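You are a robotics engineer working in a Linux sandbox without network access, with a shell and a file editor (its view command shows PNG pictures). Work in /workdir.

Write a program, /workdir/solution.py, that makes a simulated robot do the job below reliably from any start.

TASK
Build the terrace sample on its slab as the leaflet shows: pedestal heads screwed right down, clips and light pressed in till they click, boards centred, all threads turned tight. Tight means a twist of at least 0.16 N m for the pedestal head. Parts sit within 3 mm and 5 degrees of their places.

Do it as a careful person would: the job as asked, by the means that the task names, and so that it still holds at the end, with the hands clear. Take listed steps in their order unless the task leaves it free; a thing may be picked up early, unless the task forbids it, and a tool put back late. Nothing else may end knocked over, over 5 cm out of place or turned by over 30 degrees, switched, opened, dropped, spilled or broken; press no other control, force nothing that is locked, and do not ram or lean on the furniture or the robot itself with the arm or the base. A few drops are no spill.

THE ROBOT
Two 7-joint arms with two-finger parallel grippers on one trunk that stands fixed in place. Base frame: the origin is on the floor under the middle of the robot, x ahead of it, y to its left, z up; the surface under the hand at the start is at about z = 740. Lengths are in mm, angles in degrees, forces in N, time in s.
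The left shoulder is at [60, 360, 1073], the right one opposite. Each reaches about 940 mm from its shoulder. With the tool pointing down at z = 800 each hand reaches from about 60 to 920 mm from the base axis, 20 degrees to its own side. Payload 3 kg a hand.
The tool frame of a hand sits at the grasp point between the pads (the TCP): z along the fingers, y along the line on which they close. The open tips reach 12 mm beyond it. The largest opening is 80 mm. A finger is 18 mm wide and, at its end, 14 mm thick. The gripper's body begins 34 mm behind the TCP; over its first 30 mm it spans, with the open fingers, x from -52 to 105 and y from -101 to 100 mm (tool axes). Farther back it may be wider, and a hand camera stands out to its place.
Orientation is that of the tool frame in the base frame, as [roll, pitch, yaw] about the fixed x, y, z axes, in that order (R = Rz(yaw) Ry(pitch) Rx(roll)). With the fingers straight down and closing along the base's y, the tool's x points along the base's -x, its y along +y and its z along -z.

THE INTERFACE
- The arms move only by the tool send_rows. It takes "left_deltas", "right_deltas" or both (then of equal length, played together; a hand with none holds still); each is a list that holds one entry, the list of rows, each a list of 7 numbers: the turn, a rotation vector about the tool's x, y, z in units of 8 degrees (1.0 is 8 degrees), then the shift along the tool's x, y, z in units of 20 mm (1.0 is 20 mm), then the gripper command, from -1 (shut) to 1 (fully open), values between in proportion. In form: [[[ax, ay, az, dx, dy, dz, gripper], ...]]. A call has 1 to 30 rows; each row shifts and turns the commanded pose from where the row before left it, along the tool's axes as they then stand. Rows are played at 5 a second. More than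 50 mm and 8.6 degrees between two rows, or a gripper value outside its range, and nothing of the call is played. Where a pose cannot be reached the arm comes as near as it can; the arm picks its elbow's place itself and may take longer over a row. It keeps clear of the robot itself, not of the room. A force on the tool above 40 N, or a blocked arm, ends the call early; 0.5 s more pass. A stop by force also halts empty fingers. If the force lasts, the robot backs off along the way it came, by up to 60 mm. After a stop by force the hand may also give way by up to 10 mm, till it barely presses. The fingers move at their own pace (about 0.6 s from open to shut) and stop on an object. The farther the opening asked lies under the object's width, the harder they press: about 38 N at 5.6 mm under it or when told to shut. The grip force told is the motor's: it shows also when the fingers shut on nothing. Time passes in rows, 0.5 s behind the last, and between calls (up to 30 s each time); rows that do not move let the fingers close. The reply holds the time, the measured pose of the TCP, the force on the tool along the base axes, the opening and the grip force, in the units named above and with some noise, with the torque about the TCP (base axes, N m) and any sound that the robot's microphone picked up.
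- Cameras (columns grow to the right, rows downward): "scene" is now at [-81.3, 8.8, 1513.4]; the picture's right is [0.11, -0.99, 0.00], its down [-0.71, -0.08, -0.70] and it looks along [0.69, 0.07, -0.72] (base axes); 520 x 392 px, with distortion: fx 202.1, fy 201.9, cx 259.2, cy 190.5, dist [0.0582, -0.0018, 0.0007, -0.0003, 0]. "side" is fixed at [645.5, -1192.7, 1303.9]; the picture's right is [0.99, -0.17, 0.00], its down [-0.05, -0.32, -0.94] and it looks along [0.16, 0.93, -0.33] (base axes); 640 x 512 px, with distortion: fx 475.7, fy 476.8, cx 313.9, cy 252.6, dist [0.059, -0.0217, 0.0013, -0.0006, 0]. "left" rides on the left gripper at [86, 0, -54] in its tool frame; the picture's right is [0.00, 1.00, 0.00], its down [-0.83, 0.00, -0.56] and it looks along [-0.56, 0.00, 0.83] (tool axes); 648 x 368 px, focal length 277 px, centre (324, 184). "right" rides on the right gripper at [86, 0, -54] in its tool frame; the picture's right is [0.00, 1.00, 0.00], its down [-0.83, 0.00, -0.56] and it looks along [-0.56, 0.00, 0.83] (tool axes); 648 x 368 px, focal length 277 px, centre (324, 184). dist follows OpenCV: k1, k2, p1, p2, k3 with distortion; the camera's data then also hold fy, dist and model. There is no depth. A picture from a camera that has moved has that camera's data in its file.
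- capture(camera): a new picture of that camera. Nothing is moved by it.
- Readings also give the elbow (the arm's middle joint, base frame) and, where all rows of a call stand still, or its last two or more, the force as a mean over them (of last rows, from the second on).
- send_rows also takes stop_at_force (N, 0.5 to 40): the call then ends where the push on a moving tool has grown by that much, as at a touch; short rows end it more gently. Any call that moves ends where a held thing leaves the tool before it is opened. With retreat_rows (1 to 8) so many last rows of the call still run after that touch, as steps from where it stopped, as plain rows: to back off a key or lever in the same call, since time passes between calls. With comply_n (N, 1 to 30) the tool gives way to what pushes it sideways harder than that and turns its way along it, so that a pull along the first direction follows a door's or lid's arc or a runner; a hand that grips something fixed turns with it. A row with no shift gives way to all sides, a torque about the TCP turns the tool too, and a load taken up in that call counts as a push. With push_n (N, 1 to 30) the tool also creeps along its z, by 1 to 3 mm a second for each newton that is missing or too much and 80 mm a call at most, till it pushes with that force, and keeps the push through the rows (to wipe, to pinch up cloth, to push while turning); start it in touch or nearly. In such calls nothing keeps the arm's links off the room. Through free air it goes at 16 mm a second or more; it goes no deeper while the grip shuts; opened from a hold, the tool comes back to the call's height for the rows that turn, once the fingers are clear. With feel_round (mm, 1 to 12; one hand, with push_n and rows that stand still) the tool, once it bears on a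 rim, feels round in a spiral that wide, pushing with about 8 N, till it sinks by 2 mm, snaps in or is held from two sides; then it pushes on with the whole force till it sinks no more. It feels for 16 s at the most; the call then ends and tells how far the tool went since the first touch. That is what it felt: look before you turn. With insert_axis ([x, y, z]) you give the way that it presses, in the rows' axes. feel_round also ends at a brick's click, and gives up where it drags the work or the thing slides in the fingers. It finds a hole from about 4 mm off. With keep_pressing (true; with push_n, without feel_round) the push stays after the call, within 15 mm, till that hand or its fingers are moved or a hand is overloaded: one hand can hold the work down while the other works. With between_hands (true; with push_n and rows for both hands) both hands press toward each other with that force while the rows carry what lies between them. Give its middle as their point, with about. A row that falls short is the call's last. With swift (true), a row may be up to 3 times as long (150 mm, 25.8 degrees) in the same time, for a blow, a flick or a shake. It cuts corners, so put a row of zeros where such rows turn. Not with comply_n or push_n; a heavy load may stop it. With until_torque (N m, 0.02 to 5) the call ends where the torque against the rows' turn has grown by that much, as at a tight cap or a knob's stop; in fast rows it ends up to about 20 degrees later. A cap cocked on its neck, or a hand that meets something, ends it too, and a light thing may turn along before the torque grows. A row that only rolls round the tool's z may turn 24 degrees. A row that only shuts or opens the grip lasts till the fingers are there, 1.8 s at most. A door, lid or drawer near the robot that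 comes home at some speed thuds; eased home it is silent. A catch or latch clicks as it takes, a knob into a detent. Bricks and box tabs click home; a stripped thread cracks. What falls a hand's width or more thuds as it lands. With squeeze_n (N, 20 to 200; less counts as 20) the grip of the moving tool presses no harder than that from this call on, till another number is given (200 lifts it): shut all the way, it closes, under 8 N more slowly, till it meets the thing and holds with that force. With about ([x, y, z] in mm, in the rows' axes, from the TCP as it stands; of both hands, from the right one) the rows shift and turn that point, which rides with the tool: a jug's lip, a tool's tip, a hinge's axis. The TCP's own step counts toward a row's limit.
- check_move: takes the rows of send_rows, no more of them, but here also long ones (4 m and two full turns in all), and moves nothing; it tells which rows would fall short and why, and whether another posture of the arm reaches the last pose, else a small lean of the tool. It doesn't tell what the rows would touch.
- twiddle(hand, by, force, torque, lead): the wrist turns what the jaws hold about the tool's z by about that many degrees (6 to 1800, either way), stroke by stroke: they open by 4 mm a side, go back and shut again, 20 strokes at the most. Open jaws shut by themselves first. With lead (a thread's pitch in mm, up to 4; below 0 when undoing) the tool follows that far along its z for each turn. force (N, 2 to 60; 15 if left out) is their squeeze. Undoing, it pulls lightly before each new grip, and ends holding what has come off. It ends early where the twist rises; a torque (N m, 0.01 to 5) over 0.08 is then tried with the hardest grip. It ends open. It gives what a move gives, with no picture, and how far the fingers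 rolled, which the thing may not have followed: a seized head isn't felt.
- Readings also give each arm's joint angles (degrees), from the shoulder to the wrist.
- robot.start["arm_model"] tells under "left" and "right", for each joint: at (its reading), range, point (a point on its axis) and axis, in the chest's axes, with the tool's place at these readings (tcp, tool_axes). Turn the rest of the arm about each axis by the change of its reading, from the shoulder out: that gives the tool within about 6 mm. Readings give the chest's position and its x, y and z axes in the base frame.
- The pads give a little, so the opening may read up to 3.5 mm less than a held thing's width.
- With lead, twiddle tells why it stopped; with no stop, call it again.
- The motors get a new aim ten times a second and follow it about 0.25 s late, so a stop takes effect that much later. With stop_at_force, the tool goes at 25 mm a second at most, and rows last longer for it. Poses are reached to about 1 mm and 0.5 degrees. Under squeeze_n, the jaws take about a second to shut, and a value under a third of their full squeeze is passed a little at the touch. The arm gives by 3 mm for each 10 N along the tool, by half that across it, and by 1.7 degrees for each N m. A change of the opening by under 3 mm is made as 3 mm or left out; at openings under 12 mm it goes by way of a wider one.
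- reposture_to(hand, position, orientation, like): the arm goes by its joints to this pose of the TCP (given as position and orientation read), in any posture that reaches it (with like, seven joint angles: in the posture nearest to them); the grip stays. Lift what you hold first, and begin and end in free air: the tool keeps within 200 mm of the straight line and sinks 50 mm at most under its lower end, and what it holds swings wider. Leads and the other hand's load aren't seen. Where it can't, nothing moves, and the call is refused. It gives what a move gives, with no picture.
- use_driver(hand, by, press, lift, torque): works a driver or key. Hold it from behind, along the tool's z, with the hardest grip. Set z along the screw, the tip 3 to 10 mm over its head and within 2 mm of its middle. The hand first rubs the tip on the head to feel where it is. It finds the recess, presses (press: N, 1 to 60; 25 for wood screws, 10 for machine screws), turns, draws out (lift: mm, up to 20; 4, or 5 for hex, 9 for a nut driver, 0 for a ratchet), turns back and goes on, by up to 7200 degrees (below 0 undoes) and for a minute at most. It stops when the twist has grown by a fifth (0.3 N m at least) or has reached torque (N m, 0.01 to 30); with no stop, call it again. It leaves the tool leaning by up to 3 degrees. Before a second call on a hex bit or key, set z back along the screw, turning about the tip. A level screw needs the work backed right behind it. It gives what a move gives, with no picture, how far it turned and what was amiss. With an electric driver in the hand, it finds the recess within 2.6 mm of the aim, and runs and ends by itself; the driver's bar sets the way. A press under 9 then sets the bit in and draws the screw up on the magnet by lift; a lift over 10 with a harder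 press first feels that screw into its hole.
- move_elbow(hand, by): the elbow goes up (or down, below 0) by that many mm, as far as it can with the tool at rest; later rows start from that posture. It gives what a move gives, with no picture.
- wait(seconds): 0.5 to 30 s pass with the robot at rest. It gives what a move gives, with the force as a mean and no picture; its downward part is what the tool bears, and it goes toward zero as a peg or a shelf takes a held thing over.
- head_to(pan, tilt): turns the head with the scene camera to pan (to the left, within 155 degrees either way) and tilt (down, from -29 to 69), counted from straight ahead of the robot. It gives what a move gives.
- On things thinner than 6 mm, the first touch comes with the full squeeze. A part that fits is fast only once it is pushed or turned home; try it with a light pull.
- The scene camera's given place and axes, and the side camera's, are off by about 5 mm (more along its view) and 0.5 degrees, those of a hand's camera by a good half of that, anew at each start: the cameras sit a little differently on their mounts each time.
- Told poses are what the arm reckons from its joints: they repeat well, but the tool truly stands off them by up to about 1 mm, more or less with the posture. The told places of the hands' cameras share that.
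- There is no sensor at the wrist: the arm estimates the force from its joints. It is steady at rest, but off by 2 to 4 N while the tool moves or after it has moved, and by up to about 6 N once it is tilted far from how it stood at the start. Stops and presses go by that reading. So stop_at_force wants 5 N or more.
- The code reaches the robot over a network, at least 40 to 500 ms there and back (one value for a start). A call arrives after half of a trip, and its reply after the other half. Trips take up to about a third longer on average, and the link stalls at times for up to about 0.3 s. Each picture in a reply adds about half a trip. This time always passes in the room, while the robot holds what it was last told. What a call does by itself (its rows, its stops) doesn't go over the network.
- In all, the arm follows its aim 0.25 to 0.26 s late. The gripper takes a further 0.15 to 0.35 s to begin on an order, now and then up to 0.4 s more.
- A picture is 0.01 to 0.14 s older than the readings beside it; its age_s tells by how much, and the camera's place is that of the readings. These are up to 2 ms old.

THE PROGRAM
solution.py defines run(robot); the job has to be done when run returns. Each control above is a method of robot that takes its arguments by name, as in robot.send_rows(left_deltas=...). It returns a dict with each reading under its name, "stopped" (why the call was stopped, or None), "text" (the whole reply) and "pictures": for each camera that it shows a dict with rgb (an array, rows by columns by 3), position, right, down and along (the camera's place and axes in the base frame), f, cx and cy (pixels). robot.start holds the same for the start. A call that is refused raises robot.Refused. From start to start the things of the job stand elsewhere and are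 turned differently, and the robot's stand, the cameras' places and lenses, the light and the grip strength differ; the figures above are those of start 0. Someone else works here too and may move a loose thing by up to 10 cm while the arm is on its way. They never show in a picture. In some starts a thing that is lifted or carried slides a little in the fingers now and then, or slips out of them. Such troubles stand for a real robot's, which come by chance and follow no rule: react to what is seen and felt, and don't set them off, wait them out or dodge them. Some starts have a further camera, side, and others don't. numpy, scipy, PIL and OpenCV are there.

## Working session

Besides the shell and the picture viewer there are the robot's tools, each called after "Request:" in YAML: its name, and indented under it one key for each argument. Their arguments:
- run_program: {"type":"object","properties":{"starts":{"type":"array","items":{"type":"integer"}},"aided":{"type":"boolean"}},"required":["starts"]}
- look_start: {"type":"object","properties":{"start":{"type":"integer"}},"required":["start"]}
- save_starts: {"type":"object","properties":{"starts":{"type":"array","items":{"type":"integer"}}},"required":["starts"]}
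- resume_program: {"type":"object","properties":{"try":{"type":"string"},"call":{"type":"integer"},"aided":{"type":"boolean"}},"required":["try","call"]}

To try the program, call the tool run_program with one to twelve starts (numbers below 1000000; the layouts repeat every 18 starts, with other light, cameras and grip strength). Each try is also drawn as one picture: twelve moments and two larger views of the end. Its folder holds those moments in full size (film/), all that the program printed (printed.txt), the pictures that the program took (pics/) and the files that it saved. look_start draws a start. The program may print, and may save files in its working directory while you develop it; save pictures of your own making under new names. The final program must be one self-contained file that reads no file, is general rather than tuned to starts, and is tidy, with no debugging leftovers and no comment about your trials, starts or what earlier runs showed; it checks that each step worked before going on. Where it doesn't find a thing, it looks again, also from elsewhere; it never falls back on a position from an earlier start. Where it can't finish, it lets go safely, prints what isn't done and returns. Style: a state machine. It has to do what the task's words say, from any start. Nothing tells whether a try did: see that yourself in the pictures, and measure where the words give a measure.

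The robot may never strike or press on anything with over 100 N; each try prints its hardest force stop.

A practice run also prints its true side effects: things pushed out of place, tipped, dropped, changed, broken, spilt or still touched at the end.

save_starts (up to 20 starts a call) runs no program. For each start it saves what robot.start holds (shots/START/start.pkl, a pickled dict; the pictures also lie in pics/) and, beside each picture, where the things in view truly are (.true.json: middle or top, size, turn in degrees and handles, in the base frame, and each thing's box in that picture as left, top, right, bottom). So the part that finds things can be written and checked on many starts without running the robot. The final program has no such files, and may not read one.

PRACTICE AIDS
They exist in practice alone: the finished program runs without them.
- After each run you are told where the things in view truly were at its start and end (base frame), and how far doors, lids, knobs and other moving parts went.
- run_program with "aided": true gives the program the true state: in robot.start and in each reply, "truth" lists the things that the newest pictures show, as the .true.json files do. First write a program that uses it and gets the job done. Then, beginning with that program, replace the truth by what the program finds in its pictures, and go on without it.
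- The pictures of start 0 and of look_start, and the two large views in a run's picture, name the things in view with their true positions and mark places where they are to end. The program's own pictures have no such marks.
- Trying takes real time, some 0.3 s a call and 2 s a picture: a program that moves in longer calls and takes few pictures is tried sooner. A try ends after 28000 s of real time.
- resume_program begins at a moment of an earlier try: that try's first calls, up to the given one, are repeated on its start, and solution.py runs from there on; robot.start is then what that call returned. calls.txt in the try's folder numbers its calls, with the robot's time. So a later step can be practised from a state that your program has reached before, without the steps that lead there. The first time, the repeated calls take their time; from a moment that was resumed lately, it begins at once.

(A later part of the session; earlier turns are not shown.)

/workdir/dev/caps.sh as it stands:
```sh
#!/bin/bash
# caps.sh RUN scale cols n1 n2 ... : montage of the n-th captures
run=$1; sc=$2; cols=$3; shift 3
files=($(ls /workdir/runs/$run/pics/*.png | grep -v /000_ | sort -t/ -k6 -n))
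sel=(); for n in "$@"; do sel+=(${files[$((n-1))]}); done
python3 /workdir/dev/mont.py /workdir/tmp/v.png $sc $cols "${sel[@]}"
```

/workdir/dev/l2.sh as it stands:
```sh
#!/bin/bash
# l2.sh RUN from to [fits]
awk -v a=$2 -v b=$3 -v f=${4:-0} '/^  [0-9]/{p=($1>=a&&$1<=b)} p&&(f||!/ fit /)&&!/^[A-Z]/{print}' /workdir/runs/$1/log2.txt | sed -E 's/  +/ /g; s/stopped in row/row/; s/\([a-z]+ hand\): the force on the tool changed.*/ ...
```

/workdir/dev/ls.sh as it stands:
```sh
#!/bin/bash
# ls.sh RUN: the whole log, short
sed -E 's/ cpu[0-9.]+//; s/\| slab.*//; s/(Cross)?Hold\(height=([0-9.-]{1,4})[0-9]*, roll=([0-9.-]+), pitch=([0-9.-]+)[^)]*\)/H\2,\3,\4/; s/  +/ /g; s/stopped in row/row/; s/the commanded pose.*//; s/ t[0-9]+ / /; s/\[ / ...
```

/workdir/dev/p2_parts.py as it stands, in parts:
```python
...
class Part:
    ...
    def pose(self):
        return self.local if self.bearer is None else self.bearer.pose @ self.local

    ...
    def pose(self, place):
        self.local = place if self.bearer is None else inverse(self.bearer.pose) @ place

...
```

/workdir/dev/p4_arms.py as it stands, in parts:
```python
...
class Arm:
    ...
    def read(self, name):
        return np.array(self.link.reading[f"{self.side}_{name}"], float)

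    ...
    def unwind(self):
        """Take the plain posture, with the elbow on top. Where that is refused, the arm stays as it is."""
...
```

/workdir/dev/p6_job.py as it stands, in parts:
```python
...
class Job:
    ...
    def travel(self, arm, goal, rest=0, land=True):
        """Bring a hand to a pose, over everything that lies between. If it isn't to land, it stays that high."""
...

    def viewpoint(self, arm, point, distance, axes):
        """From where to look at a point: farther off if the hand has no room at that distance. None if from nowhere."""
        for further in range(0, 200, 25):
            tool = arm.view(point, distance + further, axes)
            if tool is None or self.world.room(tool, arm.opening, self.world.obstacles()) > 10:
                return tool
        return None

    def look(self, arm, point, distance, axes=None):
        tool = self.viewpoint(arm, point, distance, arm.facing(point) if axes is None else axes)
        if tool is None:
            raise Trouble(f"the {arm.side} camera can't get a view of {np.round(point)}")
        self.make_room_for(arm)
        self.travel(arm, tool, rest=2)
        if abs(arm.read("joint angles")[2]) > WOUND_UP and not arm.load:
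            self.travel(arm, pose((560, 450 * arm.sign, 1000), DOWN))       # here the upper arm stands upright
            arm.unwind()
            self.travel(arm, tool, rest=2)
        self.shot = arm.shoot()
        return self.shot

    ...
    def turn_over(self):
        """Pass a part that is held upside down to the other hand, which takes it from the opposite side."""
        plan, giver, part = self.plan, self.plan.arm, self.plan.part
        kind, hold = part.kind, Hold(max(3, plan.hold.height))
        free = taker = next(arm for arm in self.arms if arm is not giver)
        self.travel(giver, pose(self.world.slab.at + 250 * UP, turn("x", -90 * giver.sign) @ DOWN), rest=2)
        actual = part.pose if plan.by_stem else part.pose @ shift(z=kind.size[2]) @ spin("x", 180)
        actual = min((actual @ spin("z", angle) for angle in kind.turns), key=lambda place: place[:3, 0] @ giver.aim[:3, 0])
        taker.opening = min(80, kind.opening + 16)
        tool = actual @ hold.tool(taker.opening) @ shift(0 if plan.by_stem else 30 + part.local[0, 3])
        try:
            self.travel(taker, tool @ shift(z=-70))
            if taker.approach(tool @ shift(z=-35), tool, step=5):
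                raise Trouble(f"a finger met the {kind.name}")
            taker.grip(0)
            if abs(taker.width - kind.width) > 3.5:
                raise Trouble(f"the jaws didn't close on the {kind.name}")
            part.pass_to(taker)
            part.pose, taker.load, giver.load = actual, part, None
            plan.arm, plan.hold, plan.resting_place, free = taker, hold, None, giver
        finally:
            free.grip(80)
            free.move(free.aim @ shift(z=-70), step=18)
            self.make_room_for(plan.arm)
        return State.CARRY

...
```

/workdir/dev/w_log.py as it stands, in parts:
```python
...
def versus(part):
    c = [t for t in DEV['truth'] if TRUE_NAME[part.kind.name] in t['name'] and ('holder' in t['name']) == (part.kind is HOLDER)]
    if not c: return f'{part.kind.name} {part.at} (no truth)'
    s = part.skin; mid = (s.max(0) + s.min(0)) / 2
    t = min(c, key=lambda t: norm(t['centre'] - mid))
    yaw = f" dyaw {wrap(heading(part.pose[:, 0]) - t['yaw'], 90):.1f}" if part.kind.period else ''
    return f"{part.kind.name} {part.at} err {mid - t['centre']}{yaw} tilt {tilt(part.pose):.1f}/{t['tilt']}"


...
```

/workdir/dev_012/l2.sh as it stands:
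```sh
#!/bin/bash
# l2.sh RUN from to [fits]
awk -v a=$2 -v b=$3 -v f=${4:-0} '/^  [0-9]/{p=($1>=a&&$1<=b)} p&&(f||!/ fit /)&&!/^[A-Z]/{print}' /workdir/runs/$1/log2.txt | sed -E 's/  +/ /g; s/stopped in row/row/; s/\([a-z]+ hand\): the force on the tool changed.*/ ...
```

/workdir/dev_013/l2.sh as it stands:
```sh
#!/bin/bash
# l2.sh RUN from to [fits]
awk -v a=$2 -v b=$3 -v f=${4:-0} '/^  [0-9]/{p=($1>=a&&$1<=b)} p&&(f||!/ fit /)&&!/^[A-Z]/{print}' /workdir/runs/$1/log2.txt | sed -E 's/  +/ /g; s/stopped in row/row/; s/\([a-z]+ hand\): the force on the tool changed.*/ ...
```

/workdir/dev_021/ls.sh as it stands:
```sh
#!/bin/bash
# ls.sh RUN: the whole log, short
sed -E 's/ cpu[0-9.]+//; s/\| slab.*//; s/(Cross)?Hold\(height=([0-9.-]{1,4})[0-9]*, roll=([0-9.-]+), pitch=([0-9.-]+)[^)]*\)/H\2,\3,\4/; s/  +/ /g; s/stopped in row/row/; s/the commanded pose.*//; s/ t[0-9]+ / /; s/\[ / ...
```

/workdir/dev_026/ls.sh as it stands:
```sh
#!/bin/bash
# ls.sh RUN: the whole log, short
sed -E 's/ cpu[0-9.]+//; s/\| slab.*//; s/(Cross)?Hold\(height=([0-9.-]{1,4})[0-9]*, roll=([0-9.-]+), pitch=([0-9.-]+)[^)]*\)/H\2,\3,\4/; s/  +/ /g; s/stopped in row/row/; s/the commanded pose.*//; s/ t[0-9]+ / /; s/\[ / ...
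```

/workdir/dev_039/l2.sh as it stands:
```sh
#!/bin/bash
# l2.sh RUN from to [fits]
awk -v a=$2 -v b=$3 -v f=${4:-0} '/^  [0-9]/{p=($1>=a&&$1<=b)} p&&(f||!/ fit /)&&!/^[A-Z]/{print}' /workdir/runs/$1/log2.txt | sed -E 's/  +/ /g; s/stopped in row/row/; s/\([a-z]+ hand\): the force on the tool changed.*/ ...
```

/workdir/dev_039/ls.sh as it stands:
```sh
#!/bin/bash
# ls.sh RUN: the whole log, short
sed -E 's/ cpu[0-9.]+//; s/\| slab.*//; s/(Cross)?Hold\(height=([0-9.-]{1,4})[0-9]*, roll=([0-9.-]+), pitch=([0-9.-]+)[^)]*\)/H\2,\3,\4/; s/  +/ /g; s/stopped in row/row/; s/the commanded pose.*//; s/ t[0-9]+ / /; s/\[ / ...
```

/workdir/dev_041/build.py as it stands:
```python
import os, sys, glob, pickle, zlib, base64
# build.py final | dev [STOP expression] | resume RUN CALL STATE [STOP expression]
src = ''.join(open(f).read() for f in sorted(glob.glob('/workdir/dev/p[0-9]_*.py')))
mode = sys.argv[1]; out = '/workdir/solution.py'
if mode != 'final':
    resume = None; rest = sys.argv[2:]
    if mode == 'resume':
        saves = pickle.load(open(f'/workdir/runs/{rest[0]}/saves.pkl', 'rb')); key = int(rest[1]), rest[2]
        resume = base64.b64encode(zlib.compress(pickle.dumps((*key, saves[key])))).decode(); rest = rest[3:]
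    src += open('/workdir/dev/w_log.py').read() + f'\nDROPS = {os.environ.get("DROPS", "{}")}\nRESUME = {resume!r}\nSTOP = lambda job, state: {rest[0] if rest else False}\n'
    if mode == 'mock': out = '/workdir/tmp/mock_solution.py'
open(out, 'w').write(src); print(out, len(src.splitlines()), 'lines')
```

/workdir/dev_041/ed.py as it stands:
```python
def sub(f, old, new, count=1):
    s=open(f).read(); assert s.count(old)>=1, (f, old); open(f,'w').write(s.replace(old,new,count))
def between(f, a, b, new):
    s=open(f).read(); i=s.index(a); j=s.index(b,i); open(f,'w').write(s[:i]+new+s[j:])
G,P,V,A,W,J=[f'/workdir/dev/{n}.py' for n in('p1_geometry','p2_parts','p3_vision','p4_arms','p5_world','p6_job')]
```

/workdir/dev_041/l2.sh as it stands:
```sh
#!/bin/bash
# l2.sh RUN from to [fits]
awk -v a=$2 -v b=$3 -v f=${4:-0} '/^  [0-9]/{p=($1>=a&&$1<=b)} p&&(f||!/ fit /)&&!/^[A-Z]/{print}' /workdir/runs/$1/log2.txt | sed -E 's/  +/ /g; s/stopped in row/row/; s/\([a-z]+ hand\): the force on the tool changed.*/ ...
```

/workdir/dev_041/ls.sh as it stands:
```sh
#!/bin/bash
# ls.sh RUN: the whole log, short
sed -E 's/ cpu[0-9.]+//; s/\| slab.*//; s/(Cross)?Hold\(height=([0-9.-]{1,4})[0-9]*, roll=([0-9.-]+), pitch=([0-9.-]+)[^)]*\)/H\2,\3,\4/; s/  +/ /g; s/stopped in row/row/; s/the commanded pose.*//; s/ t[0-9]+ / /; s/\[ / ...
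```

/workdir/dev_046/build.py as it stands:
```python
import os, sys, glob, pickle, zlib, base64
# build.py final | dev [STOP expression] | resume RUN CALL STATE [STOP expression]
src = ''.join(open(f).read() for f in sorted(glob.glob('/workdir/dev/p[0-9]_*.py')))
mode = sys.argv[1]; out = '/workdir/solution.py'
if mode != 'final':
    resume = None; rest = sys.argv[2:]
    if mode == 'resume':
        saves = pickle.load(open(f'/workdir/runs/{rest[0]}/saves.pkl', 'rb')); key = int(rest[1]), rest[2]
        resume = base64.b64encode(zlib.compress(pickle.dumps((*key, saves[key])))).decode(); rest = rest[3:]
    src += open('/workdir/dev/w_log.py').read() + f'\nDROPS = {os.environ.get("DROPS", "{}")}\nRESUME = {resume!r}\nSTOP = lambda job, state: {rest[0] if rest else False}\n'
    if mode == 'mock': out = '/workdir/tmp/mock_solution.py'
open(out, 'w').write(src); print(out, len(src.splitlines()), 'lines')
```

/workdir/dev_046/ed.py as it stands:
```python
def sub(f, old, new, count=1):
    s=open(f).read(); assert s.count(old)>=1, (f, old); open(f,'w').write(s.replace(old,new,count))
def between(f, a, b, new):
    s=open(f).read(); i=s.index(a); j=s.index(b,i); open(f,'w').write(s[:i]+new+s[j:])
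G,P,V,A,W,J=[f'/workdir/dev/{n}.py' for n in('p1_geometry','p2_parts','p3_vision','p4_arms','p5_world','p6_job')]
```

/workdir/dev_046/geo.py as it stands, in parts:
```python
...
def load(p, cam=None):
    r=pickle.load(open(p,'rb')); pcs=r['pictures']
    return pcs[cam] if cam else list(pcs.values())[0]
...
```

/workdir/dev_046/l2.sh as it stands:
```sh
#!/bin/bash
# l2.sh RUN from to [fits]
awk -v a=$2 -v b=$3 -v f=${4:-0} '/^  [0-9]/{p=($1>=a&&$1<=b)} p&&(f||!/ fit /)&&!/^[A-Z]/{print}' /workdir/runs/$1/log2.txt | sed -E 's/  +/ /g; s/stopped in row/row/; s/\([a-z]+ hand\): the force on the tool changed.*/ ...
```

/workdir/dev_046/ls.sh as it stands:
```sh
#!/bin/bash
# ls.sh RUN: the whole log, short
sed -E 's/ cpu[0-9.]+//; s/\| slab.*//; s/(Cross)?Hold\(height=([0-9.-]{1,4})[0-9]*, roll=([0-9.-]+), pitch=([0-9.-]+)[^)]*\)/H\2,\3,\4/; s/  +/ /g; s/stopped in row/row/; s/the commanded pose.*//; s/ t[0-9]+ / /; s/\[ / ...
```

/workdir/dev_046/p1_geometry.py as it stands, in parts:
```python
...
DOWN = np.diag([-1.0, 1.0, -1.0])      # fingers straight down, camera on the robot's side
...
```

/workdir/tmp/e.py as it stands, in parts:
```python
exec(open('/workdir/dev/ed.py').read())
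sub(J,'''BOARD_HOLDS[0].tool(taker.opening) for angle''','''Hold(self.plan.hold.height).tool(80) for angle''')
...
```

```bash
cd /workdir && cut -c1-190 runs/049_start263/log.txt; dev/l2.sh 049_start263 514 540 | cut -c1-150; n=$(ls runs/049_start263/pics/*.png | grep -vc /000_); dev/caps.sh 049_start263 0.8 3 $((n-2)) $((n-1)) $n
```

```text
[504] t1166 RECOVER>CHOOSE cpu0.0
[506] t1166 CHOOSE>SIGHT cpu0.4 seat15 right clip [ 690.4 -134.   748.7] CrossHold(height=5.5, roll=0, pitch=-50, cost=25.0, depth=1.5) turn 180 cost 53 
[506] t1179 SIGHT>GRASP cpu2.3 clip [ 711.7 -148.6  751.2] err [  28.6 -121.5  -87.8] tilt 179.1/0
[512] t1192 GRASP>CARRY cpu0.1 w7.0
[517] t1192 CARRY>TURN_OVER cpu0.0
[517] t1214 TURN_OVER>CARRY cpu0.0
[525] t1218 CARRY>LOWER cpu0.2 clip [615.  -20.4 903.8] err [ 1.  -0.4 -0.2] tilt 0.1/0 inhand [-0.7  0.3 17.3] [0.1 0.1 0.1] | slab [689.5  53.4 739.6] err [ 0.5 -0.6  0.1] dyaw -0.6 tilt 0
[527] t1225 LOWER>PRESS cpu0.0 off [-0.4  0.2  0.3] F[-1.1  1.7  1.2]
[530] t1231 PRESS>RELEASE cpu0.0 off [-0.7  0.9 -1.1] F[ 1.1 -0.1 -0.3]
    ~ 542 move_elbow [558.7, 450.7, 1000.5] [75, -17, -83, 131, -22, 53, 6] 
    ~ 543 reposture_to [559.0, 450.3, 1000.9] [25, -2, -35, 132, -2, 50, -9] 
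[539] t1248 CHECK>CHOOSE cpu0.1 clip [617.1 -20.  834.3] err [-64.9   5.   -0.7] tilt 0.0/0 | slab [689.5  54.3 738.6] err [ 0.5  0.3 -0.9] dyaw -0.7 tilt 0.0/0
 514 GRASP t1186.9 r n1 [711.7, -148.8, 781.8] [179.1, -0.2, -125.0] F[-1.5, 0.1, 1.1] Tz0.01 w29.8 J[41, 52, -27, 91, 31, 46, -55] 
 515 GRASP t1188.6 r n4 [712.4, -148.9, 764.8] [179.1, -0.2, -125.0] F[-0.8, 0.4, 2.8] Tz-0.06 w29.8 J[40, 54, -26, 90, 32, 45, -55] 
 516 GRASP t1190.2 r n1 [712.5, -148.8, 765.0] [179.1, -0.2, -125.0] F[-0.7, 0.5, 2.8] Tz-0.08 w7.0 J[40, 54, -26, 90, 32, 45, -55] 
 517 GRASP t1191.9 r n4 [711.6, -148.5, 785.2] [179.1, -0.2, -125.0] F[-1.9, -0.8, 0.0] Tz-0.16 w7.0 J[41, 51, -27, 91, 30, 46, -54] 
 518 TURN_OVER t1197.5 r n24 [688.5, 53.0, 989.3] [90.0, 0.2, -180.0] F[-0.2, -0.1, -2.2] Tz0.02 w7.0 J[21, 41, -1, 93, 105, 76, -46] 
 519 TURN_OVER t1201.3 l n11 [686.8, 152.9, 989.5] [-90.1, 0.1, -180.0] F[-0.4, 1.9, -1.1] Tz0.63 w45.9 J[125, -69, -108, 107, 37, 49, -31] 
 520 TURN_OVER t1202.7 l n3 [686.7, 118.3, 989.4] [-90.1, 0.1, 179.9] F[-0.6, 3.1, -2.6] Tz0.57 w45.9 J[129, -71, -107, 106, 38, 45, -31] 
 521 TURN_OVER t1205.0 l n7 [687.7, 83.5, 989.3] [-90.1, 0.1, -180.0] F[0.0, 3.7, -2.0] Tz0.56 w45.9 J[132, -72, -107, 105, 38, 42, -31] 
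 522 TURN_OVER t1206.9 l n1 [687.6, 83.6, 989.1] [-90.1, 0.1, -180.0] F[0.3, 3.8, -1.8] Tz0.5 w16.3 J[132, -72, -107, 105, 38, 42, -31] 
 523 TURN_OVER t1208.8 r n1 [688.2, 53.3, 988.5] [90.3, 0.0, 180.0] F[-0.7, -0.3, -0.9] Tz-0.22 w80.0 J[21, 41, -1, 93, 104, 76, -45] 
 524 TURN_OVER t1210.4 r n4 [688.2, -16.5, 988.5] [90.3, -0.1, 179.9] F[0.3, 0.9, -2.8] Tz-0.01 w80.0 J[16, 38, -3, 98, 101, 82, -47] 
 525 TURN_OVER t1213.8 r n12 [449.8, -478.5, 1001.9] [180.0, 0.2, 179.8] F[-2.2, -0.1, -0.1] Tz0.02 w80.0 J[2, -20, -19, 150, -8, 49, -10] 
 526 CARRY t1218.4 l n19 [614.2, -20.1, 921.1] [179.8, 0.0, 130.9] F[0.2, 2.4, -0.4] Tz-0.03 w16.3 J[164, -56, -113, 94, -55, 69, 15] 
 528 LOWER t1220.9 l n1 [615.0, -19.6, 895.7] [179.8, 0.0, 130.4] F[-0.6, 1.3, -0.7] Tz-0.01 w16.3 J[164, -59, -114, 94, -58, 68, 16] 
 529 LOWER t1222.3 l n3 [615.4, -19.7, 869.2] [179.8, 0.0, 130.4] F[-0.9, 1.8, 1.4] Tz0.09 w16.3 J[164, -63, -114, 94, -62, 67, 17] 
 530 LOWER t1224.9 l n7 [616.0, -20.5, 853.0] [179.9, 0.0, 130.5] F[-1.1, 1.7, 1.2] Tz0.11 w16.3 J[164, -66, -113, 94, -66, 68, 18] ['row 7 TOUCH
 531 PRESS t1226.0 l n1 [616.2, -20.8, 852.9] [179.8, 0.1, 130.4] F[-2.4, 2.9, 6.6] Tz0.12 w16.3 J[164, -66, -113, 94, -66, 68, 18] 
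 532 PRESS t1227.0 l n1 [616.1, -20.8, 852.8] [179.7, 0.2, 130.5] F[-1.1, 2.4, 9.5] Tz0.1 w16.3 J[164, -66, -113, 94, -66, 68, 18] 
 533 PRESS t1228.1 l n1 [616.1, -20.6, 852.6] [179.7, 0.4, 130.4] F[0.1, -0.5, 12.6] Tz0.12 w16.3 J[163, -66, -113, 94, -66, 67, 18] 
 534 PRESS t1229.2 l n1 [615.7, -20.7, 852.4] [179.7, 0.5, 130.5] F[-1.1, 2.8, 19.1] Tz0.04 w16.3 J[164, -66, -113, 94, -66, 67, 18] 
 535 PRESS t1230.2 l n1 [615.8, -20.3, 851.5] [179.7, 0.5, 130.5] F[-2.0, 3.1, 21.4] Tz0.09 w16.3 J[163, -66, -113, 94, -66, 67, 18] ['heard: snap']
 536 PRESS t1231.4 l n2 [615.6, -19.7, 851.6] [179.8, 0.5, 130.5] F[1.1, -0.1, -0.3] Tz0.01 w16.3 J[163, -66, -113, 94, -66, 67, 18] 
 537 RELEASE t1232.4 l n1 [615.6, -19.7, 851.6] [179.8, 0.5, 130.5] F[1.3, 0.1, -0.3] Tz0.02 w16.3 J[163, -66, -113, 94, -66, 67, 18] 
 538 RELEASE t1233.9 l n1 [614.7, -19.1, 852.7] [179.8, 0.5, 130.5] F[-0.7, 1.3, 0.2] Tz-0.02 w30.4 J[163, -66, -113, 94, -66, 67, 18] 
 539 RELEASE t1235.3 l n2 [614.4, -19.7, 887.1] [179.8, 0.5, 130.5] F[0.0, 0.7, -0.1] Tz-0.13 w30.4 J[162, -63, -110, 95, -64, 70, 18] 
 540 CHECK t1237.2 l n4 [615.2, -19.0, 914.9] [179.9, 0.2, 145.5] F[-0.4, 0.1, -0.6] Tz-0.03 w30.4 J[162, -60, -109, 94, -60, 71, 31] 
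```

View /workdir/tmp/v.png

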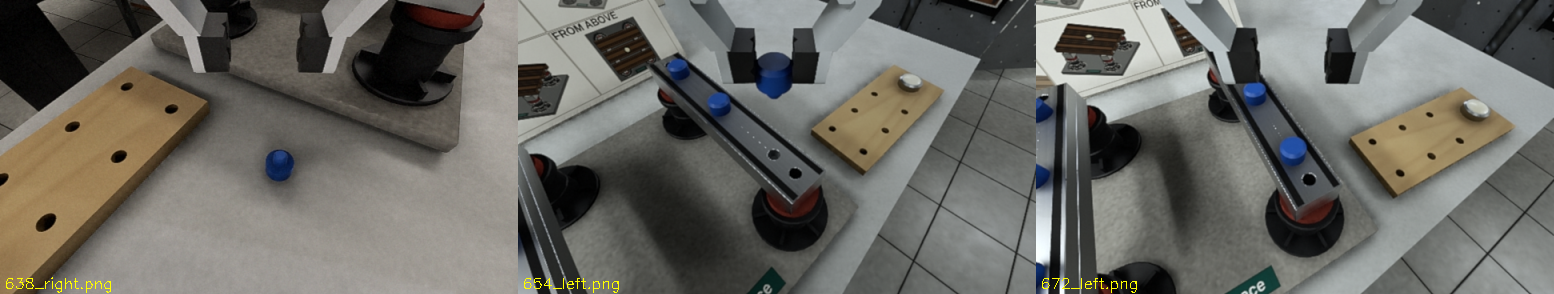

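```bash
cd /workdir && for r in 042_start231 042_start240 042_start250 045_start241; do echo $r; grep -E " TURN_OVER t" runs/$r/log2.txt | awk '{ if (NR%8==1 || NR%8==4|| NR%8==0) print }' | sed -E 's/ TURN_OVER t[0-9.]+//; s/ n[0-9]+ .*J\[/ J[/' | paste - - - ; done; python3 - <<'EOF'
import pickle
s=pickle.load(open('/workdir/shots/0/start.pkl','rb')); print(s['arm_model']['left']['range'])
EOF
```

```text
042_start231
  472 l J[-19, 40, 35, 104, 82, 68, -49] 	  475 r J[42, 37, -27, 106, 115, 88, -48] 	  479 l J[-38, -20, 22, 150, 10, 49, -25] 
  482 r J[40, 41, -24, 97, 115, 86, -44] 	  485 l J[-20, 44, 34, 98, 79, 69, -46] 	  489 r J[22, -23, -39, 149, -19, 51, -3] 
  520 l J[-10, 37, 24, 104, 88, 73, -49] 	  523 r J[143, -76, -103, 108, 43, 28, -36] 	  527 l J[-26, -19, 9, 150, 4, 49, -20] 
  531 r J[145, -94, -95, 102, 4, 23, -10] 	  534 l J[-11, 41, 23, 97, 84, 75, -45] 	  538 r J[38, -32, -55, 148, -31, 56, 7] 
  559 l J[-2, 35, 15, 104, 92, 77, -49] 	  562 r J[140, -87, -98, 110, 22, 22, -24] 	  566 l J[-18, -19, 1, 150, 0, 49, -17] 
  569 r J[145, -95, -95, 102, 2, 23, -9] 	  572 l J[-3, 38, 14, 99, 90, 79, -46] 	  576 r J[37, -31, -54, 149, -31, 55, 7] 
042_start240
  487 l J[22, 37, -16, 102, 103, 91, -47] 	  490 r J[35, 36, -17, 103, 112, 82, -48] 	  494 l J[12, -21, -30, 150, -13, 49, -7] 
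  497 r J[32, 42, -14, 93, 111, 80, -44] 	  500 l J[19, 40, -16, 96, 103, 92, -44] 	  504 r J[14, -21, -32, 149, -15, 50, -6] 
  534 l J[22, 37, -15, 102, 103, 90, -47] 	  537 r J[36, 36, -19, 103, 113, 84, -47] 	  541 l J[12, -21, -30, 150, -13, 50, -8] 
  545 r J[35, 42, -18, 94, 113, 83, -43] 	  548 l J[19, 40, -16, 96, 102, 92, -44] 	  552 r J[18, -22, -36, 149, -16, 50, -5] 
  586 l J[-25, 44, 42, 102, 76, 64, -47] 	  589 r J[147, -66, -109, 104, 58, 34, -44] 	  593 l J[-46, -21, 29, 150, 14, 49, -28] 
  596 r J[147, -96, -94, 99, 1, 24, -8] 	  599 l J[-25, 47, 41, 97, 74, 65, -44] 	  603 r J[38, -31, -55, 148, -31, 56, 6] 
042_start250
  496 l J[20, 36, -12, 102, 102, 88, -48] 	  499 r J[35, 36, -18, 104, 112, 85, -48] 	  503 l J[7, -20, -24, 150, -10, 49, -9] 
  506 r J[34, 41, -16, 95, 112, 82, -44] 	  509 l J[17, 40, -12, 96, 101, 90, -45] 	  513 r J[15, -22, -32, 150, -15, 50, -6] 
  534 l J[18, 36, -10, 102, 101, 87, -48] 	  537 r J[37, 36, -20, 105, 113, 85, -47] 	  541 l J[5, -20, -22, 150, -10, 50, -10] 
  545 r J[37, 42, -21, 95, 114, 84, -43] 	  548 l J[16, 40, -11, 96, 101, 89, -45] 	  552 r J[18, -23, -36, 149, -17, 51, -4] 
  573 l J[24, 37, -17, 102, 104, 90, -47] 	  576 r J[40, 38, -25, 104, 115, 88, -46] 	  580 l J[13, -22, -30, 150, -14, 50, -6] 
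  583 r J[37, 42, -22, 95, 115, 85, -43] 	  586 l J[22, 40, -18, 97, 104, 92, -45] 	  590 r J[20, -24, -37, 149, -18, 51, -3] 
045_start241
  521 l J[10, 36, -3, 102, 97, 86, -48] 	  524 r J[43, 40, -27, 102, 118, 87, -46] 	  528 l J[0, -19, -18, 150, -8, 49, -11] 
  551 l J[-10, 38, 21, 102, 87, 76, -48] 	  554 r J[52, 43, -38, 102, 123, 91, -43] 	  558 l J[-24, -19, 7, 150, 3, 48, -19] 
  562 r J[50, 48, -36, 93, 124, 90, -39] 	  565 l J[-10, 41, 19, 96, 85, 78, -45] 	  569 r J[96, 43, -115, 147, 44, 63, -50] 
  590 l J[-3, 37, 13, 101, 90, 80, -48] 	  593 r J[52, 42, -38, 103, 123, 92, -43] 	  597 l J[-16, -18, -1, 150, 0, 48, -18] 
  600 r J[48, 47, -34, 93, 124, 89, -40] 	  603 l J[-5, 40, 12, 96, 87, 81, -45] 	  607 r J[99, 40, -117, 147, 41, 61, -48] 
[[-164.0, 164.0], [-99.0, 99.0], [-164.0, 164.0], [6.0, 174.0], [-164.0, 164.0], [-33.0, 179.0], [-209.0, 119.0]]
```

```bash
cd /workdir && cat > tmp/edit.py <<'EOF'
exec(open('/workdir/dev/ed.py').read())
sub(J, '''            self.travel(arm, pose((560, 450 * arm.sign, 1000), DOWN))       # here the upper arm stands upright
            arm.unwind()
''', '''            self.unwind(arm)
''')
sub(J, '''    def viewpoint(self, arm, point, distance, axes):
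''', '''    def unwind(self, arm):
        """Bring an empty hand to where the upper arm stands upright, and take the plain posture there."""
        self.travel(arm, pose((560, 450 * arm.sign, 1000), DOWN))
        arm.unwind()

    def viewpoint(self, arm, point, distance, axes):
''')
sub(J, '''        free = taker = next(arm for arm in self.arms if arm is not giver)
''', '''        free = taker = next(arm for arm in self.arms if arm is not giver)
        self.unwind(taker)
''')
EOF
python3 tmp/edit.py; dev/ls.sh 047_start260 | grep -E "seat(10|19) "; dev/ls.sh 047_start258 | grep -E "seat(10|19) "; n=$(dev/ls.sh 047_start260 | grep -m1 -E "seat10 " | sed -E 's/\[([0-9]+)\].*/\1/'); DROPS="{10:[0.45],11:[0.55],12:[0.35],13:[0.6],14:[0.5],15:[0.4],19:[0.4]}" python3 dev/build.py resume 047_start260 $n CHOOSE
```

```text
[330] CHOOSE>SIGHT seat10 left clip [616.1 -166.2 752.4] H2,0,0 turn 300 cost 0 
[541] CHOOSE>SIGHT seat19 right light [602. -270.3 752.5] H2,0,0 turn 30 cost 0 
[395] CHOOSE>SIGHT seat10 left clip [567.8 -134.3 752.5] H2,0,0 turn 300 cost 0 
[619] CHOOSE>SIGHT seat19 right light [578.9 -286.3 752.3] H2,0,0 turn 30 cost 0 
/workdir/solution.py 2061 lines
```

Request:
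resume_program:
  try: "047_start260"
  call: 330

```text
start 260: the program ran to its end; ended at 2873 s after 1003 calls; force stops 0; side effects: terrace clip0 on the floor; picture: runs/050_start260/film.png
truly, at the start (base frame, mm): pedestal slab middle [726.0, 75.0, 766.0], turned -94.0 degrees; joist pad middle [708.0, -269.0, 744.0], turned -76.0 degrees; joist pad middle [677.0, -352.0, 744.0], turned -105.0 degrees; joist pad middle [770.0, -276.0, 744.0], turned -87.0 degrees; joist pad middle [826.0, -400.0, 744.0], turned -58.0 degrees; aluminium joist middle [860.0, 387.0, 752.0], turned 4.0 degrees; aluminium joist middle [892.0, -251.0, 752.0], turned -25.0 degrees; reeded teak board middle [583.0, 381.0, 750.0], turned -83.0 degrees; drilled teak board middle [761.0, 363.0, 750.0], turned -88.0 degrees; reeded teak board middle [680.0, 365.0, 750.0], turned -90.0 degrees; pedestal head middle [713.0, -126.0, 766.0], turned -91.0 degrees; pedestal head middle [712.0, -195.0, 766.0], turned -93.0 degrees; pedestal head middle [789.0, -124.0, 766.0], turned -89.0 degrees; pedestal head middle [785.0, -203.0, 766.0], turned -86.0 degrees; board clip middle [564.0, -123.0, 754.0], turned -85.0 degrees; board clip middle [568.0, -171.0, 754.0], turned -85.0 degrees
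truly, at the end (base frame, mm): pedestal slab middle [681.0, 76.0, 766.0], turned -94.0 degrees; joist pad middle [774.0, 149.0, 807.0], turned -36.0 degrees; joist pad middle [587.0, 2.0, 807.0], turned -64.0 degrees; joist pad middle [599.0, 162.0, 807.0], turned -46.0 degrees; joist pad middle [763.0, -11.0, 807.0], turned -31.0 degrees; aluminium joist middle [688.0, 156.0, 823.0], turned 86.0 degrees; aluminium joist middle [674.0, -3.0, 823.0], turned -94.0 degrees; reeded teak board middle [583.0, 381.0, 750.0], turned -83.0 degrees; drilled teak board middle [761.0, 363.0, 750.0], turned -88.0 degrees; reeded teak board middle [680.0, 365.0, 750.0], turned -90.0 degrees; pedestal head middle [775.0, 149.0, 804.0], turned -54.0 degrees; pedestal head middle [599.0, 162.0, 804.0], turned -38.0 degrees; pedestal head middle [587.0, 3.0, 804.0], turned -61.0 degrees; pedestal head middle [763.0, -10.0, 804.0], turned -56.0 degrees; board clip middle [659.0, -41.0, 10.0], turned -177.0 degrees; board clip middle [622.0, 161.0, 837.0], turned -57.0 degrees
204 log lines; last: [1331] t2873 PARK>DONE cpu0.0
CARRY: the clip left the fingers
CARRY: the clip left the fingers
SIGHT: the clip isn't where it was
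SIGHT: the clip isn't where it was
CARRY: the clip left the fingers
LOWER: the left hand doesn't get to its place
LOWER: the left hand doesn't get to its place
LOWER: the clip doesn't go into its place
LOWER: the left hand doesn't get to its place
LOWER: the left hand doesn't get to its place
LOWER: the left hand doesn't get to its place
LOWER: the left hand doesn't get to its place
CARRY: the clip left the fingers
CARRY: the clip left the fingers
FIND_FALLEN: no clip is to be seen
FIND_FALLEN:
```

```bash
cd /workdir && dev/ls.sh 050_start260 | sed -E 's/\(no truth\)//; s/the commanded.*//' | cut -c1-140 | head -120
```

```text
[330] CHOOSE>SIGHT seat10 left clip [616.1 -166.2 752.4] H2,0,0 turn 300 cost 0 
[330] SIGHT>GRASP clip [615.6 -167.1 752.4] 
 ! practice drop at [649.5, -86.9, 888.3]
CARRY: the clip left the fingers
[343] FIND_FALLEN>CHOOSE clip [791. -179.5 749.7]  
[356] CHOOSE>SIGHT seat10 left clip [566.8 -220.9 752.5] H2,0,0 turn 285 cost 0 
[356] SIGHT>GRASP clip [566. -220.8 752.5] 
[366] LOWER>PRESS off [0.8 -0.3 0.6] F[0. 0.7 1.3]
[379] CHECK>CHOOSE clip [752.6 150.2 835.9]  
[381] CHOOSE>SIGHT seat11 left clip [558.9 -173.3 752.5] H2,0,0 turn 300 cost 0 
[381] SIGHT>GRASP clip [558.9 -173.7 752.5] 
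 ! practice drop at [623.6, -9.1, 907.3]
CARRY: the clip left the fingers
[392] FIND_FALLEN>CHOOSE clip [659.5 -86.1 749.8]  
[405] CHOOSE>SIGHT seat11 left clip [659.5 -86.1 749.8] H5.5,0,-50 turn 0 cost 67 
SIGHT: the clip isn't where it was
[405] SIGHT>RECOVER clip [659.5 -86.1 749.8] 
[413] FIND_FALLEN>CHOOSE clip [600.3 -118. 753.1]  
[425] CHOOSE>SIGHT seat11 left clip [600.3 -118. 753.1] H2,0,0 turn 195 cost 8 
[425] SIGHT>GRASP clip [599. -118.1 753.1] 
[435] LOWER>PRESS off [0.6 -0.4 0.9] F[0.3 3.2 7.2]
[446] CHECK>CHOOSE clip [686.6 155.1 835.6]  
[448] CHOOSE>SIGHT seat12 left clip [599.6 -117.9 752.4] H2,0,0 turn 300 cost 0 
SIGHT: the clip isn't where it was
[448] SIGHT>RECOVER clip [602.9 -122.8 752.4] 
[452] CHOOSE>SIGHT seat12 right clip [552.5 -126.3 752.5] H2,0,0 turn 45 cost 0 
[452] SIGHT>GRASP clip [553.6 -125.2 752.5] 
 ! practice drop at [563.8, -84.7, 897.4]
CARRY: the clip left the fingers
[464] FIND_FALLEN>CHOOSE clip [659.5 -86.2 749.8]  
[476] CHOOSE>SIGHT seat12 left clip [659.5 -86.2 749.8] H5.5,0,-50 turn 0 cost 61 
[476] SIGHT>GRASP clip [659.5 -86.2 750. ] 
 ! 491 ['left hand out of reach, approached as far as the arm can: row 1 (row 1: joint 6 at its end (1 is at the should']
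 ! 492 ['left hand out of reach, approached as far as the arm can: row 1 (row 1: joint 6 at its end (1 is at the should']
 ! 493 ['left hand out of reach, approached as far as the arm can: row 1 (row 1: joint 6 at its end (1 is at the should']
 ! 494 ['left hand out of reach, approached as far as the arm can: row 1 (row 1: joint 6 at its end (1 is at the should']
LOWER: the left hand doesn't get to its place
[490] LOWER>RECOVER off [1.5 0.2 38. ] F[-0.4 3.4 4. ]
 ! 499 ['left hand out of reach, approached as far as the arm can: row 1 (row 1: joint 6 at its end (1 is at the should']
 ! 500 ['left hand out of reach, approached as far as the arm can: row 1 (row 1: joint 6 at its end (1 is at the should']
 ! 501 ['left hand out of reach, approached as far as the arm can: row 1 (row 1: joint 6 at its end (1 is at the should']
 ! 502 ['left hand out of reach, approached as far as the arm can: row 1 (row 1: joint 6 at its end (1 is at the should']
LOWER: the left hand doesn't get to its place
[498] LOWER>RECOVER off [0.9 1.3 39.8] F[0.3 2.8 3.9]
LOWER: the clip doesn't go into its place
[506] LOWER>RECOVER off [-3. 1.5 22. ] F[1. 1.9 0.9]
[532] CHOOSE>SIGHT seat12 left clip [659.5 -86.2 750. ] H5.5,0,-50 turn 0 cost 119 
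[532] SIGHT>GRASP clip [657.6 -85. 749.8] 
 ! 548 ['left hand out of reach, approached as far as the arm can: row 1 (row 1: joint 6 at its end (1 is at the should']
 ! 549 ['left hand out of reach, approached as far as the arm can: row 1 (row 1: joint 6 at its end (1 is at the should']
 ! 550 ['left hand out of reach, approached as far as the arm can: row 1 (row 1: joint 6 at its end (1 is at the should']
 ! 551 ['left hand out of reach, approached as far as the arm can: row 1 (row 1: joint 6 at its end (1 is at the should']
LOWER: the left hand doesn't get to its place
[547] LOWER>RECOVER off [1.7 -0.1 39.6] F[0.2 3.8 3.4]
 ! 557 ['left hand out of reach, approached as far as the arm can: row 1 (row 1: joint 6 at its end (1 is at the should']
 ! 558 ['left hand out of reach, approached as far as the arm can: row 1 (row 1: joint 6 at its end (1 is at the should']
 ! 559 ['left hand out of reach, approached as far as the arm can: row 1 (row 1: joint 6 at its end (1 is at the should']
LOWER: the left hand doesn't get to its place
[555] LOWER>RECOVER off [1. 0.7 37.2] F[1.4 2.6 3. ]
[569] CHOOSE>SIGHT seat12 left clip [657.6 -85. 749.8] H5.5,0,-50 turn 0 cost 147 
 ~ 573 move_elbow [559.1, -449.8, 998.0] [-120, 5, 110, 132, -6, 50, -6] 
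 ~ 574 reposture_to [559.5, -450.2, 998.2] [-19, -2, 8, 132, 1, 49, -10] 
[569] SIGHT>GRASP clip [663.3 -86.5 749.6] 
 ! 590 ['left hand out of reach, approached as far as the arm can: row 1 (row 1: joint 6 at its end (1 is at the should']
 ! 591 ['left hand out of reach, approached as far as the arm can: row 1 (row 1: joint 6 at its end (1 is at the should']
 ! 592 ['left hand out of reach, approached as far as the arm can: row 1 (row 1: joint 6 at its end (1 is at the should']
LOWER: the left hand doesn't get to its place
[588] LOWER>RECOVER off [1.1 0.5 40.3] F[0.7 3.3 3.3]
 ! 598 ['left hand out of reach, approached as far as the arm can: row 1 (row 1: joint 6 at its end (1 is at the should']
 ! 599 ['left hand out of reach, approached as far as the arm can: row 1 (row 1: joint 6 at its end (1 is at the should']
 ! 600 ['left hand out of reach, approached as far as the arm can: row 1 (row 1: joint 6 at its end (1 is at the should']
LOWER: the left hand doesn't get to its place
[596] LOWER>RECOVER off [-0.1 0.2 37.8] F[-0.5 1.6 4.2]
[610] CHOOSE>SIGHT seat12 left clip [663.3 -86.5 749.6] H5.5,0,-50 turn 0 cost 178 
[610] SIGHT>GRASP clip [666.3 -87.3 749.8] 
[631] CHECK>PUSH clip [621.3 160.7 835.9]  
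[633] PUSH>CHECK
[643] CHECK>CHOOSE clip [621.1 160.4 835.9]  
[645] CHOOSE>SIGHT seat13 right clip [614.5 -213.8 752.1] H2,0,0 turn 30 cost 0 
[645] SIGHT>GRASP clip [614.5 -213.8 752.1] 
 ! practice drop at [675.9, -111.0, 899.2]
CARRY: the clip left the fingers
 ~ 662 move_elbow [560.3, -447.8, 1000.1] [-115, 6, 106, 132, -8, 50, -4] 
 ~ 663 reposture_to [560.7, -447.9, 1000.0] [1, -2, -11, 132, 0, 50, -10] 
[657] FIND_FALLEN>CHOOSE clip [724.2 -106.8 752.6]  
[673] CHOOSE>SIGHT seat13 right clip [724.2 -106.8 752.6] StemH1.2,0,0 turn 105 cost 61 
[673] SIGHT>GRASP clip [724. -106.7 752.9] 
[684] CARRY>TURN_OVER
 ~ 686 move_elbow [560.5, 450.6, 999.9] [-39, -2, 29, 132, 1, 50, -11] 
 ~ 687 reposture_to [560.6, 450.8, 999.8] [-16, -2, 6, 132, 0, 50, -10] 
[684] TURN_OVER>CARRY
[697] LOWER>PRESS off [0.5 -1. 0.1] F[0.8 0.1 2.2]
[709] CHECK>CHOOSE clip [740. -8.2 835. ]  
[711] CHOOSE>SIGHT seat14 right clip [791. -179.5 749.7] H5,0,-90 turn 0 cost 59 RELAY [712.2 -126.3 749.4] 90
[711] SIGHT>GRASP clip [791.1 -179.3 749.7] 
 ! practice drop at [748.5, -149.8, 884.6]
CARRY: the clip left the fingers
[727] FIND_FALLEN>CHOOSE clip [655.5 -72.5 753. ]  
[739] CHOOSE>SIGHT seat14 right clip [655.5 -72.5 753. ] StemH1.2,0,-15 turn 15 cost 87 
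[739] SIGHT>GRASP clip [655.8 -72.6 752.7] 
[750] CARRY>TURN_OVER
 ~ 752 move_elbow [559.4, 451.0, 1000.2] [22, -2, -32, 132, -2, 50, -9] 
 ~ 753 reposture_to [559.6, 451.2, 1000.5] [6, -2, -16, 132, -1, 50, -10] 
[750] TURN_OVER>CARRY
[763] LOWER>PRESS off [0.6 -0.5 0.3] F[2.2 -0.8 5.5]
[774] CHECK>CHOOSE clip [673.7 -3.3 835.2]  
[776] CHOOSE>SEARCH
 ~ 788 move_elbow [557.8, -450.6, 999.4] [-127, 4, 117, 132, -5, 50, -7] 
 ~ 789 reposture_to [557.4, -450.5, 999.3] [-29, -2, 18, 132, 1, 50, -11] 
 ~ 797 move_elbow [559.9, 449.5, 1001.0] [103, 4, -114, 132, 5, 50, -14] 
 ~ 798 reposture_to [559.6, 449.9, 1000.5] [2, -2, -13, 132, 0, 50, -10] 
[776] SEARCH>FIND_FALLEN 
 ~ 900 move_elbow [558.7, -449.5, 1001.4] [-72, -4, 62, 132, 5, 50, -13] 
 ~ 901 reposture_to [558.7, -449.2, 1001.5] [-26, -2, 16, 132, 1, 50, -10] 
FIND_FALLEN: no clip is to be seen
[910] CHOOSE>SEARCH
[910] SEARCH>FIND_FALLEN 
 ~ 955 move_elbow [559.8, -448.7, 1000.1] [-131, 3, 121, 132, -3, 50, -8] 
 ~ 956 reposture_to [559.8, -448.7, 1000.0] [-27, -2, 17, 132, 1, 50, -11] 
 ~ 1010 move_elbow [558.9, 450.4, 1000.8] [-81, -6, 71, 132, 7, 50, -15] 
```

```bash
cd /workdir && for r in "487 492" "546 548" "586 590" "622 630"; do dev/l2.sh 050_start260 $r | sed -E 's/ F\[.*J\[/ J[/' | cut -c1-130; done; python3 - <<'EOF'
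import pickle
s=pickle.load(open('/workdir/shots/0/start.pkl','rb')); print(s['arm_model']['left'])
EOF
```

```text
 487 GRASP t966.4 l n1 [652.1, -95.1, 757.5] [-179.7, -39.8, 53.5] J[51, 69, -10, 59, -33, 65, -62] 
 488 GRASP t968.0 l n4 [652.0, -94.7, 776.8] [-179.7, -39.7, 53.5] J[51, 66, -10, 61, -34, 66, -62] 
 489 CARRY t974.3 l n27 [614.9, 165.8, 916.2] [-179.5, 50.2, 146.3] J[-9, 25, 20, 141, -25, -33, -2] 
 491 LOWER t975.9 l n1 [614.5, 164.6, 891.5] [-179.8, 50.0, 145.7] J[-30, 37, 47, 142, 0, -33, -34] ['left hand out of reach, appr
 492 LOWER t976.8 l n3 [614.8, 165.3, 888.3] [-179.0, 49.9, 146.3] J[-30, 37, 47, 142, 0, -33, -34] ['left hand out of reach, appr
 546 CARRY t1080.0 l n27 [615.7, 164.0, 916.5] [179.9, 50.1, 145.6] J[-23, 28, 38, 142, -12, -31, -18] 
 548 LOWER t1081.7 l n1 [616.2, 164.8, 892.6] [179.9, 50.1, 145.5] J[-29, 36, 46, 141, 0, -33, -34] ['left hand out of reach, appr
 586 GRASP t1160.0 l n4 [655.4, -95.9, 777.8] [-179.9, -39.5, 51.3] J[71, 75, -44, 64, 5, 59, -79] 
 587 CARRY t1166.3 l n27 [614.8, 165.1, 917.9] [-179.9, 49.7, 145.7] J[-30, 30, 47, 143, -3, -30, -28] 
 589 LOWER t1168.0 l n1 [615.3, 165.6, 891.7] [-179.9, 49.7, 145.7] J[-27, 35, 44, 142, -3, -33, -30] 
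 590 LOWER t1169.0 l n3 [615.2, 165.5, 891.8] [-179.9, 49.7, 145.7] J[-27, 35, 44, 142, -3, -33, -30] ['left hand out of reach, ap
 622 GRASP t1233.2 l n1 [658.3, -98.0, 759.5] [179.7, -38.5, 52.6] J[69, 78, -43, 60, 5, 60, -78] 
 623 GRASP t1234.8 l n4 [658.4, -97.6, 778.8] [179.7, -38.5, 52.6] J[70, 75, -43, 62, 5, 60, -78] 
 624 CARRY t1241.1 l n27 [613.6, 165.3, 917.9] [-179.8, 50.3, 146.0] J[-32, 32, 49, 143, -1, -31, -30] 
 626 LOWER t1243.2 l n4 [615.6, 166.9, 890.7] [-179.6, 50.0, 130.8] J[-44, 44, 54, 139, -21, -20, -37] 
 627 LOWER t1244.5 l n3 [614.8, 167.1, 862.9] [-179.5, 50.0, 130.9] J[-41, 47, 50, 138, -21, -22, -38] 
 628 LOWER t1246.2 l n5 [614.8, 168.2, 849.7] [-179.7, 50.1, 130.8] J[-40, 49, 48, 137, -22, -24, -40] 
 629 RELEASE t1247.1 l n1 [615.0, 167.9, 850.7] [-179.5, 50.0, 130.9] J[-40, 48, 48, 137, -22, -24, -39] 
 630 RELEASE t1248.4 l n1 [615.0, 167.9, 850.8] [-179.5, 50.0, 130.9] J[-40, 48, 48, 137, -22, -24, -39] 
{'at': [10.34, 12.49, 5.54, 109.48, -1.41, 58.14, 16.52], 'range': [[-164.0, 164.0], [-99.0, 99.0], [-164.0, 164.0], [6.0, 174.0], [-164.0, 164.0], [-33.0, 179.0], [-209.0, 119.0]], 'point': [[60.0, 360.0, 0.0], [60.0, 360.0, 0.0], [127.2, 347.7, 308.5], [204.7, 325.5, 290.8], [559.6, 222.5, 157.9], [559.6, 222.5, 157.9], [643.9, 197.5, 50.8]], 'axis': [[0.0, 0.0, -1.0], [0.1795, 0.9838, 0.0], [-0.2127, 0.0388, -0.9763], [0.2715, 0.9622, -0.0209], [-0.814, 0.2411, 0.5284], [0.2841, 0.9588, 0.0001], [0.0007, -0.0003, 1.0]], 'slides': [False, False, False, False, False, False, False], 'tcp': [643.8, 197.5, -49.2], 'tool_axes': [[-1.0, -0.0002, 0.0007], [-0.0002, 1.0, 0.0003], [-0.0007, 0.0003, -1.0]]}
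```

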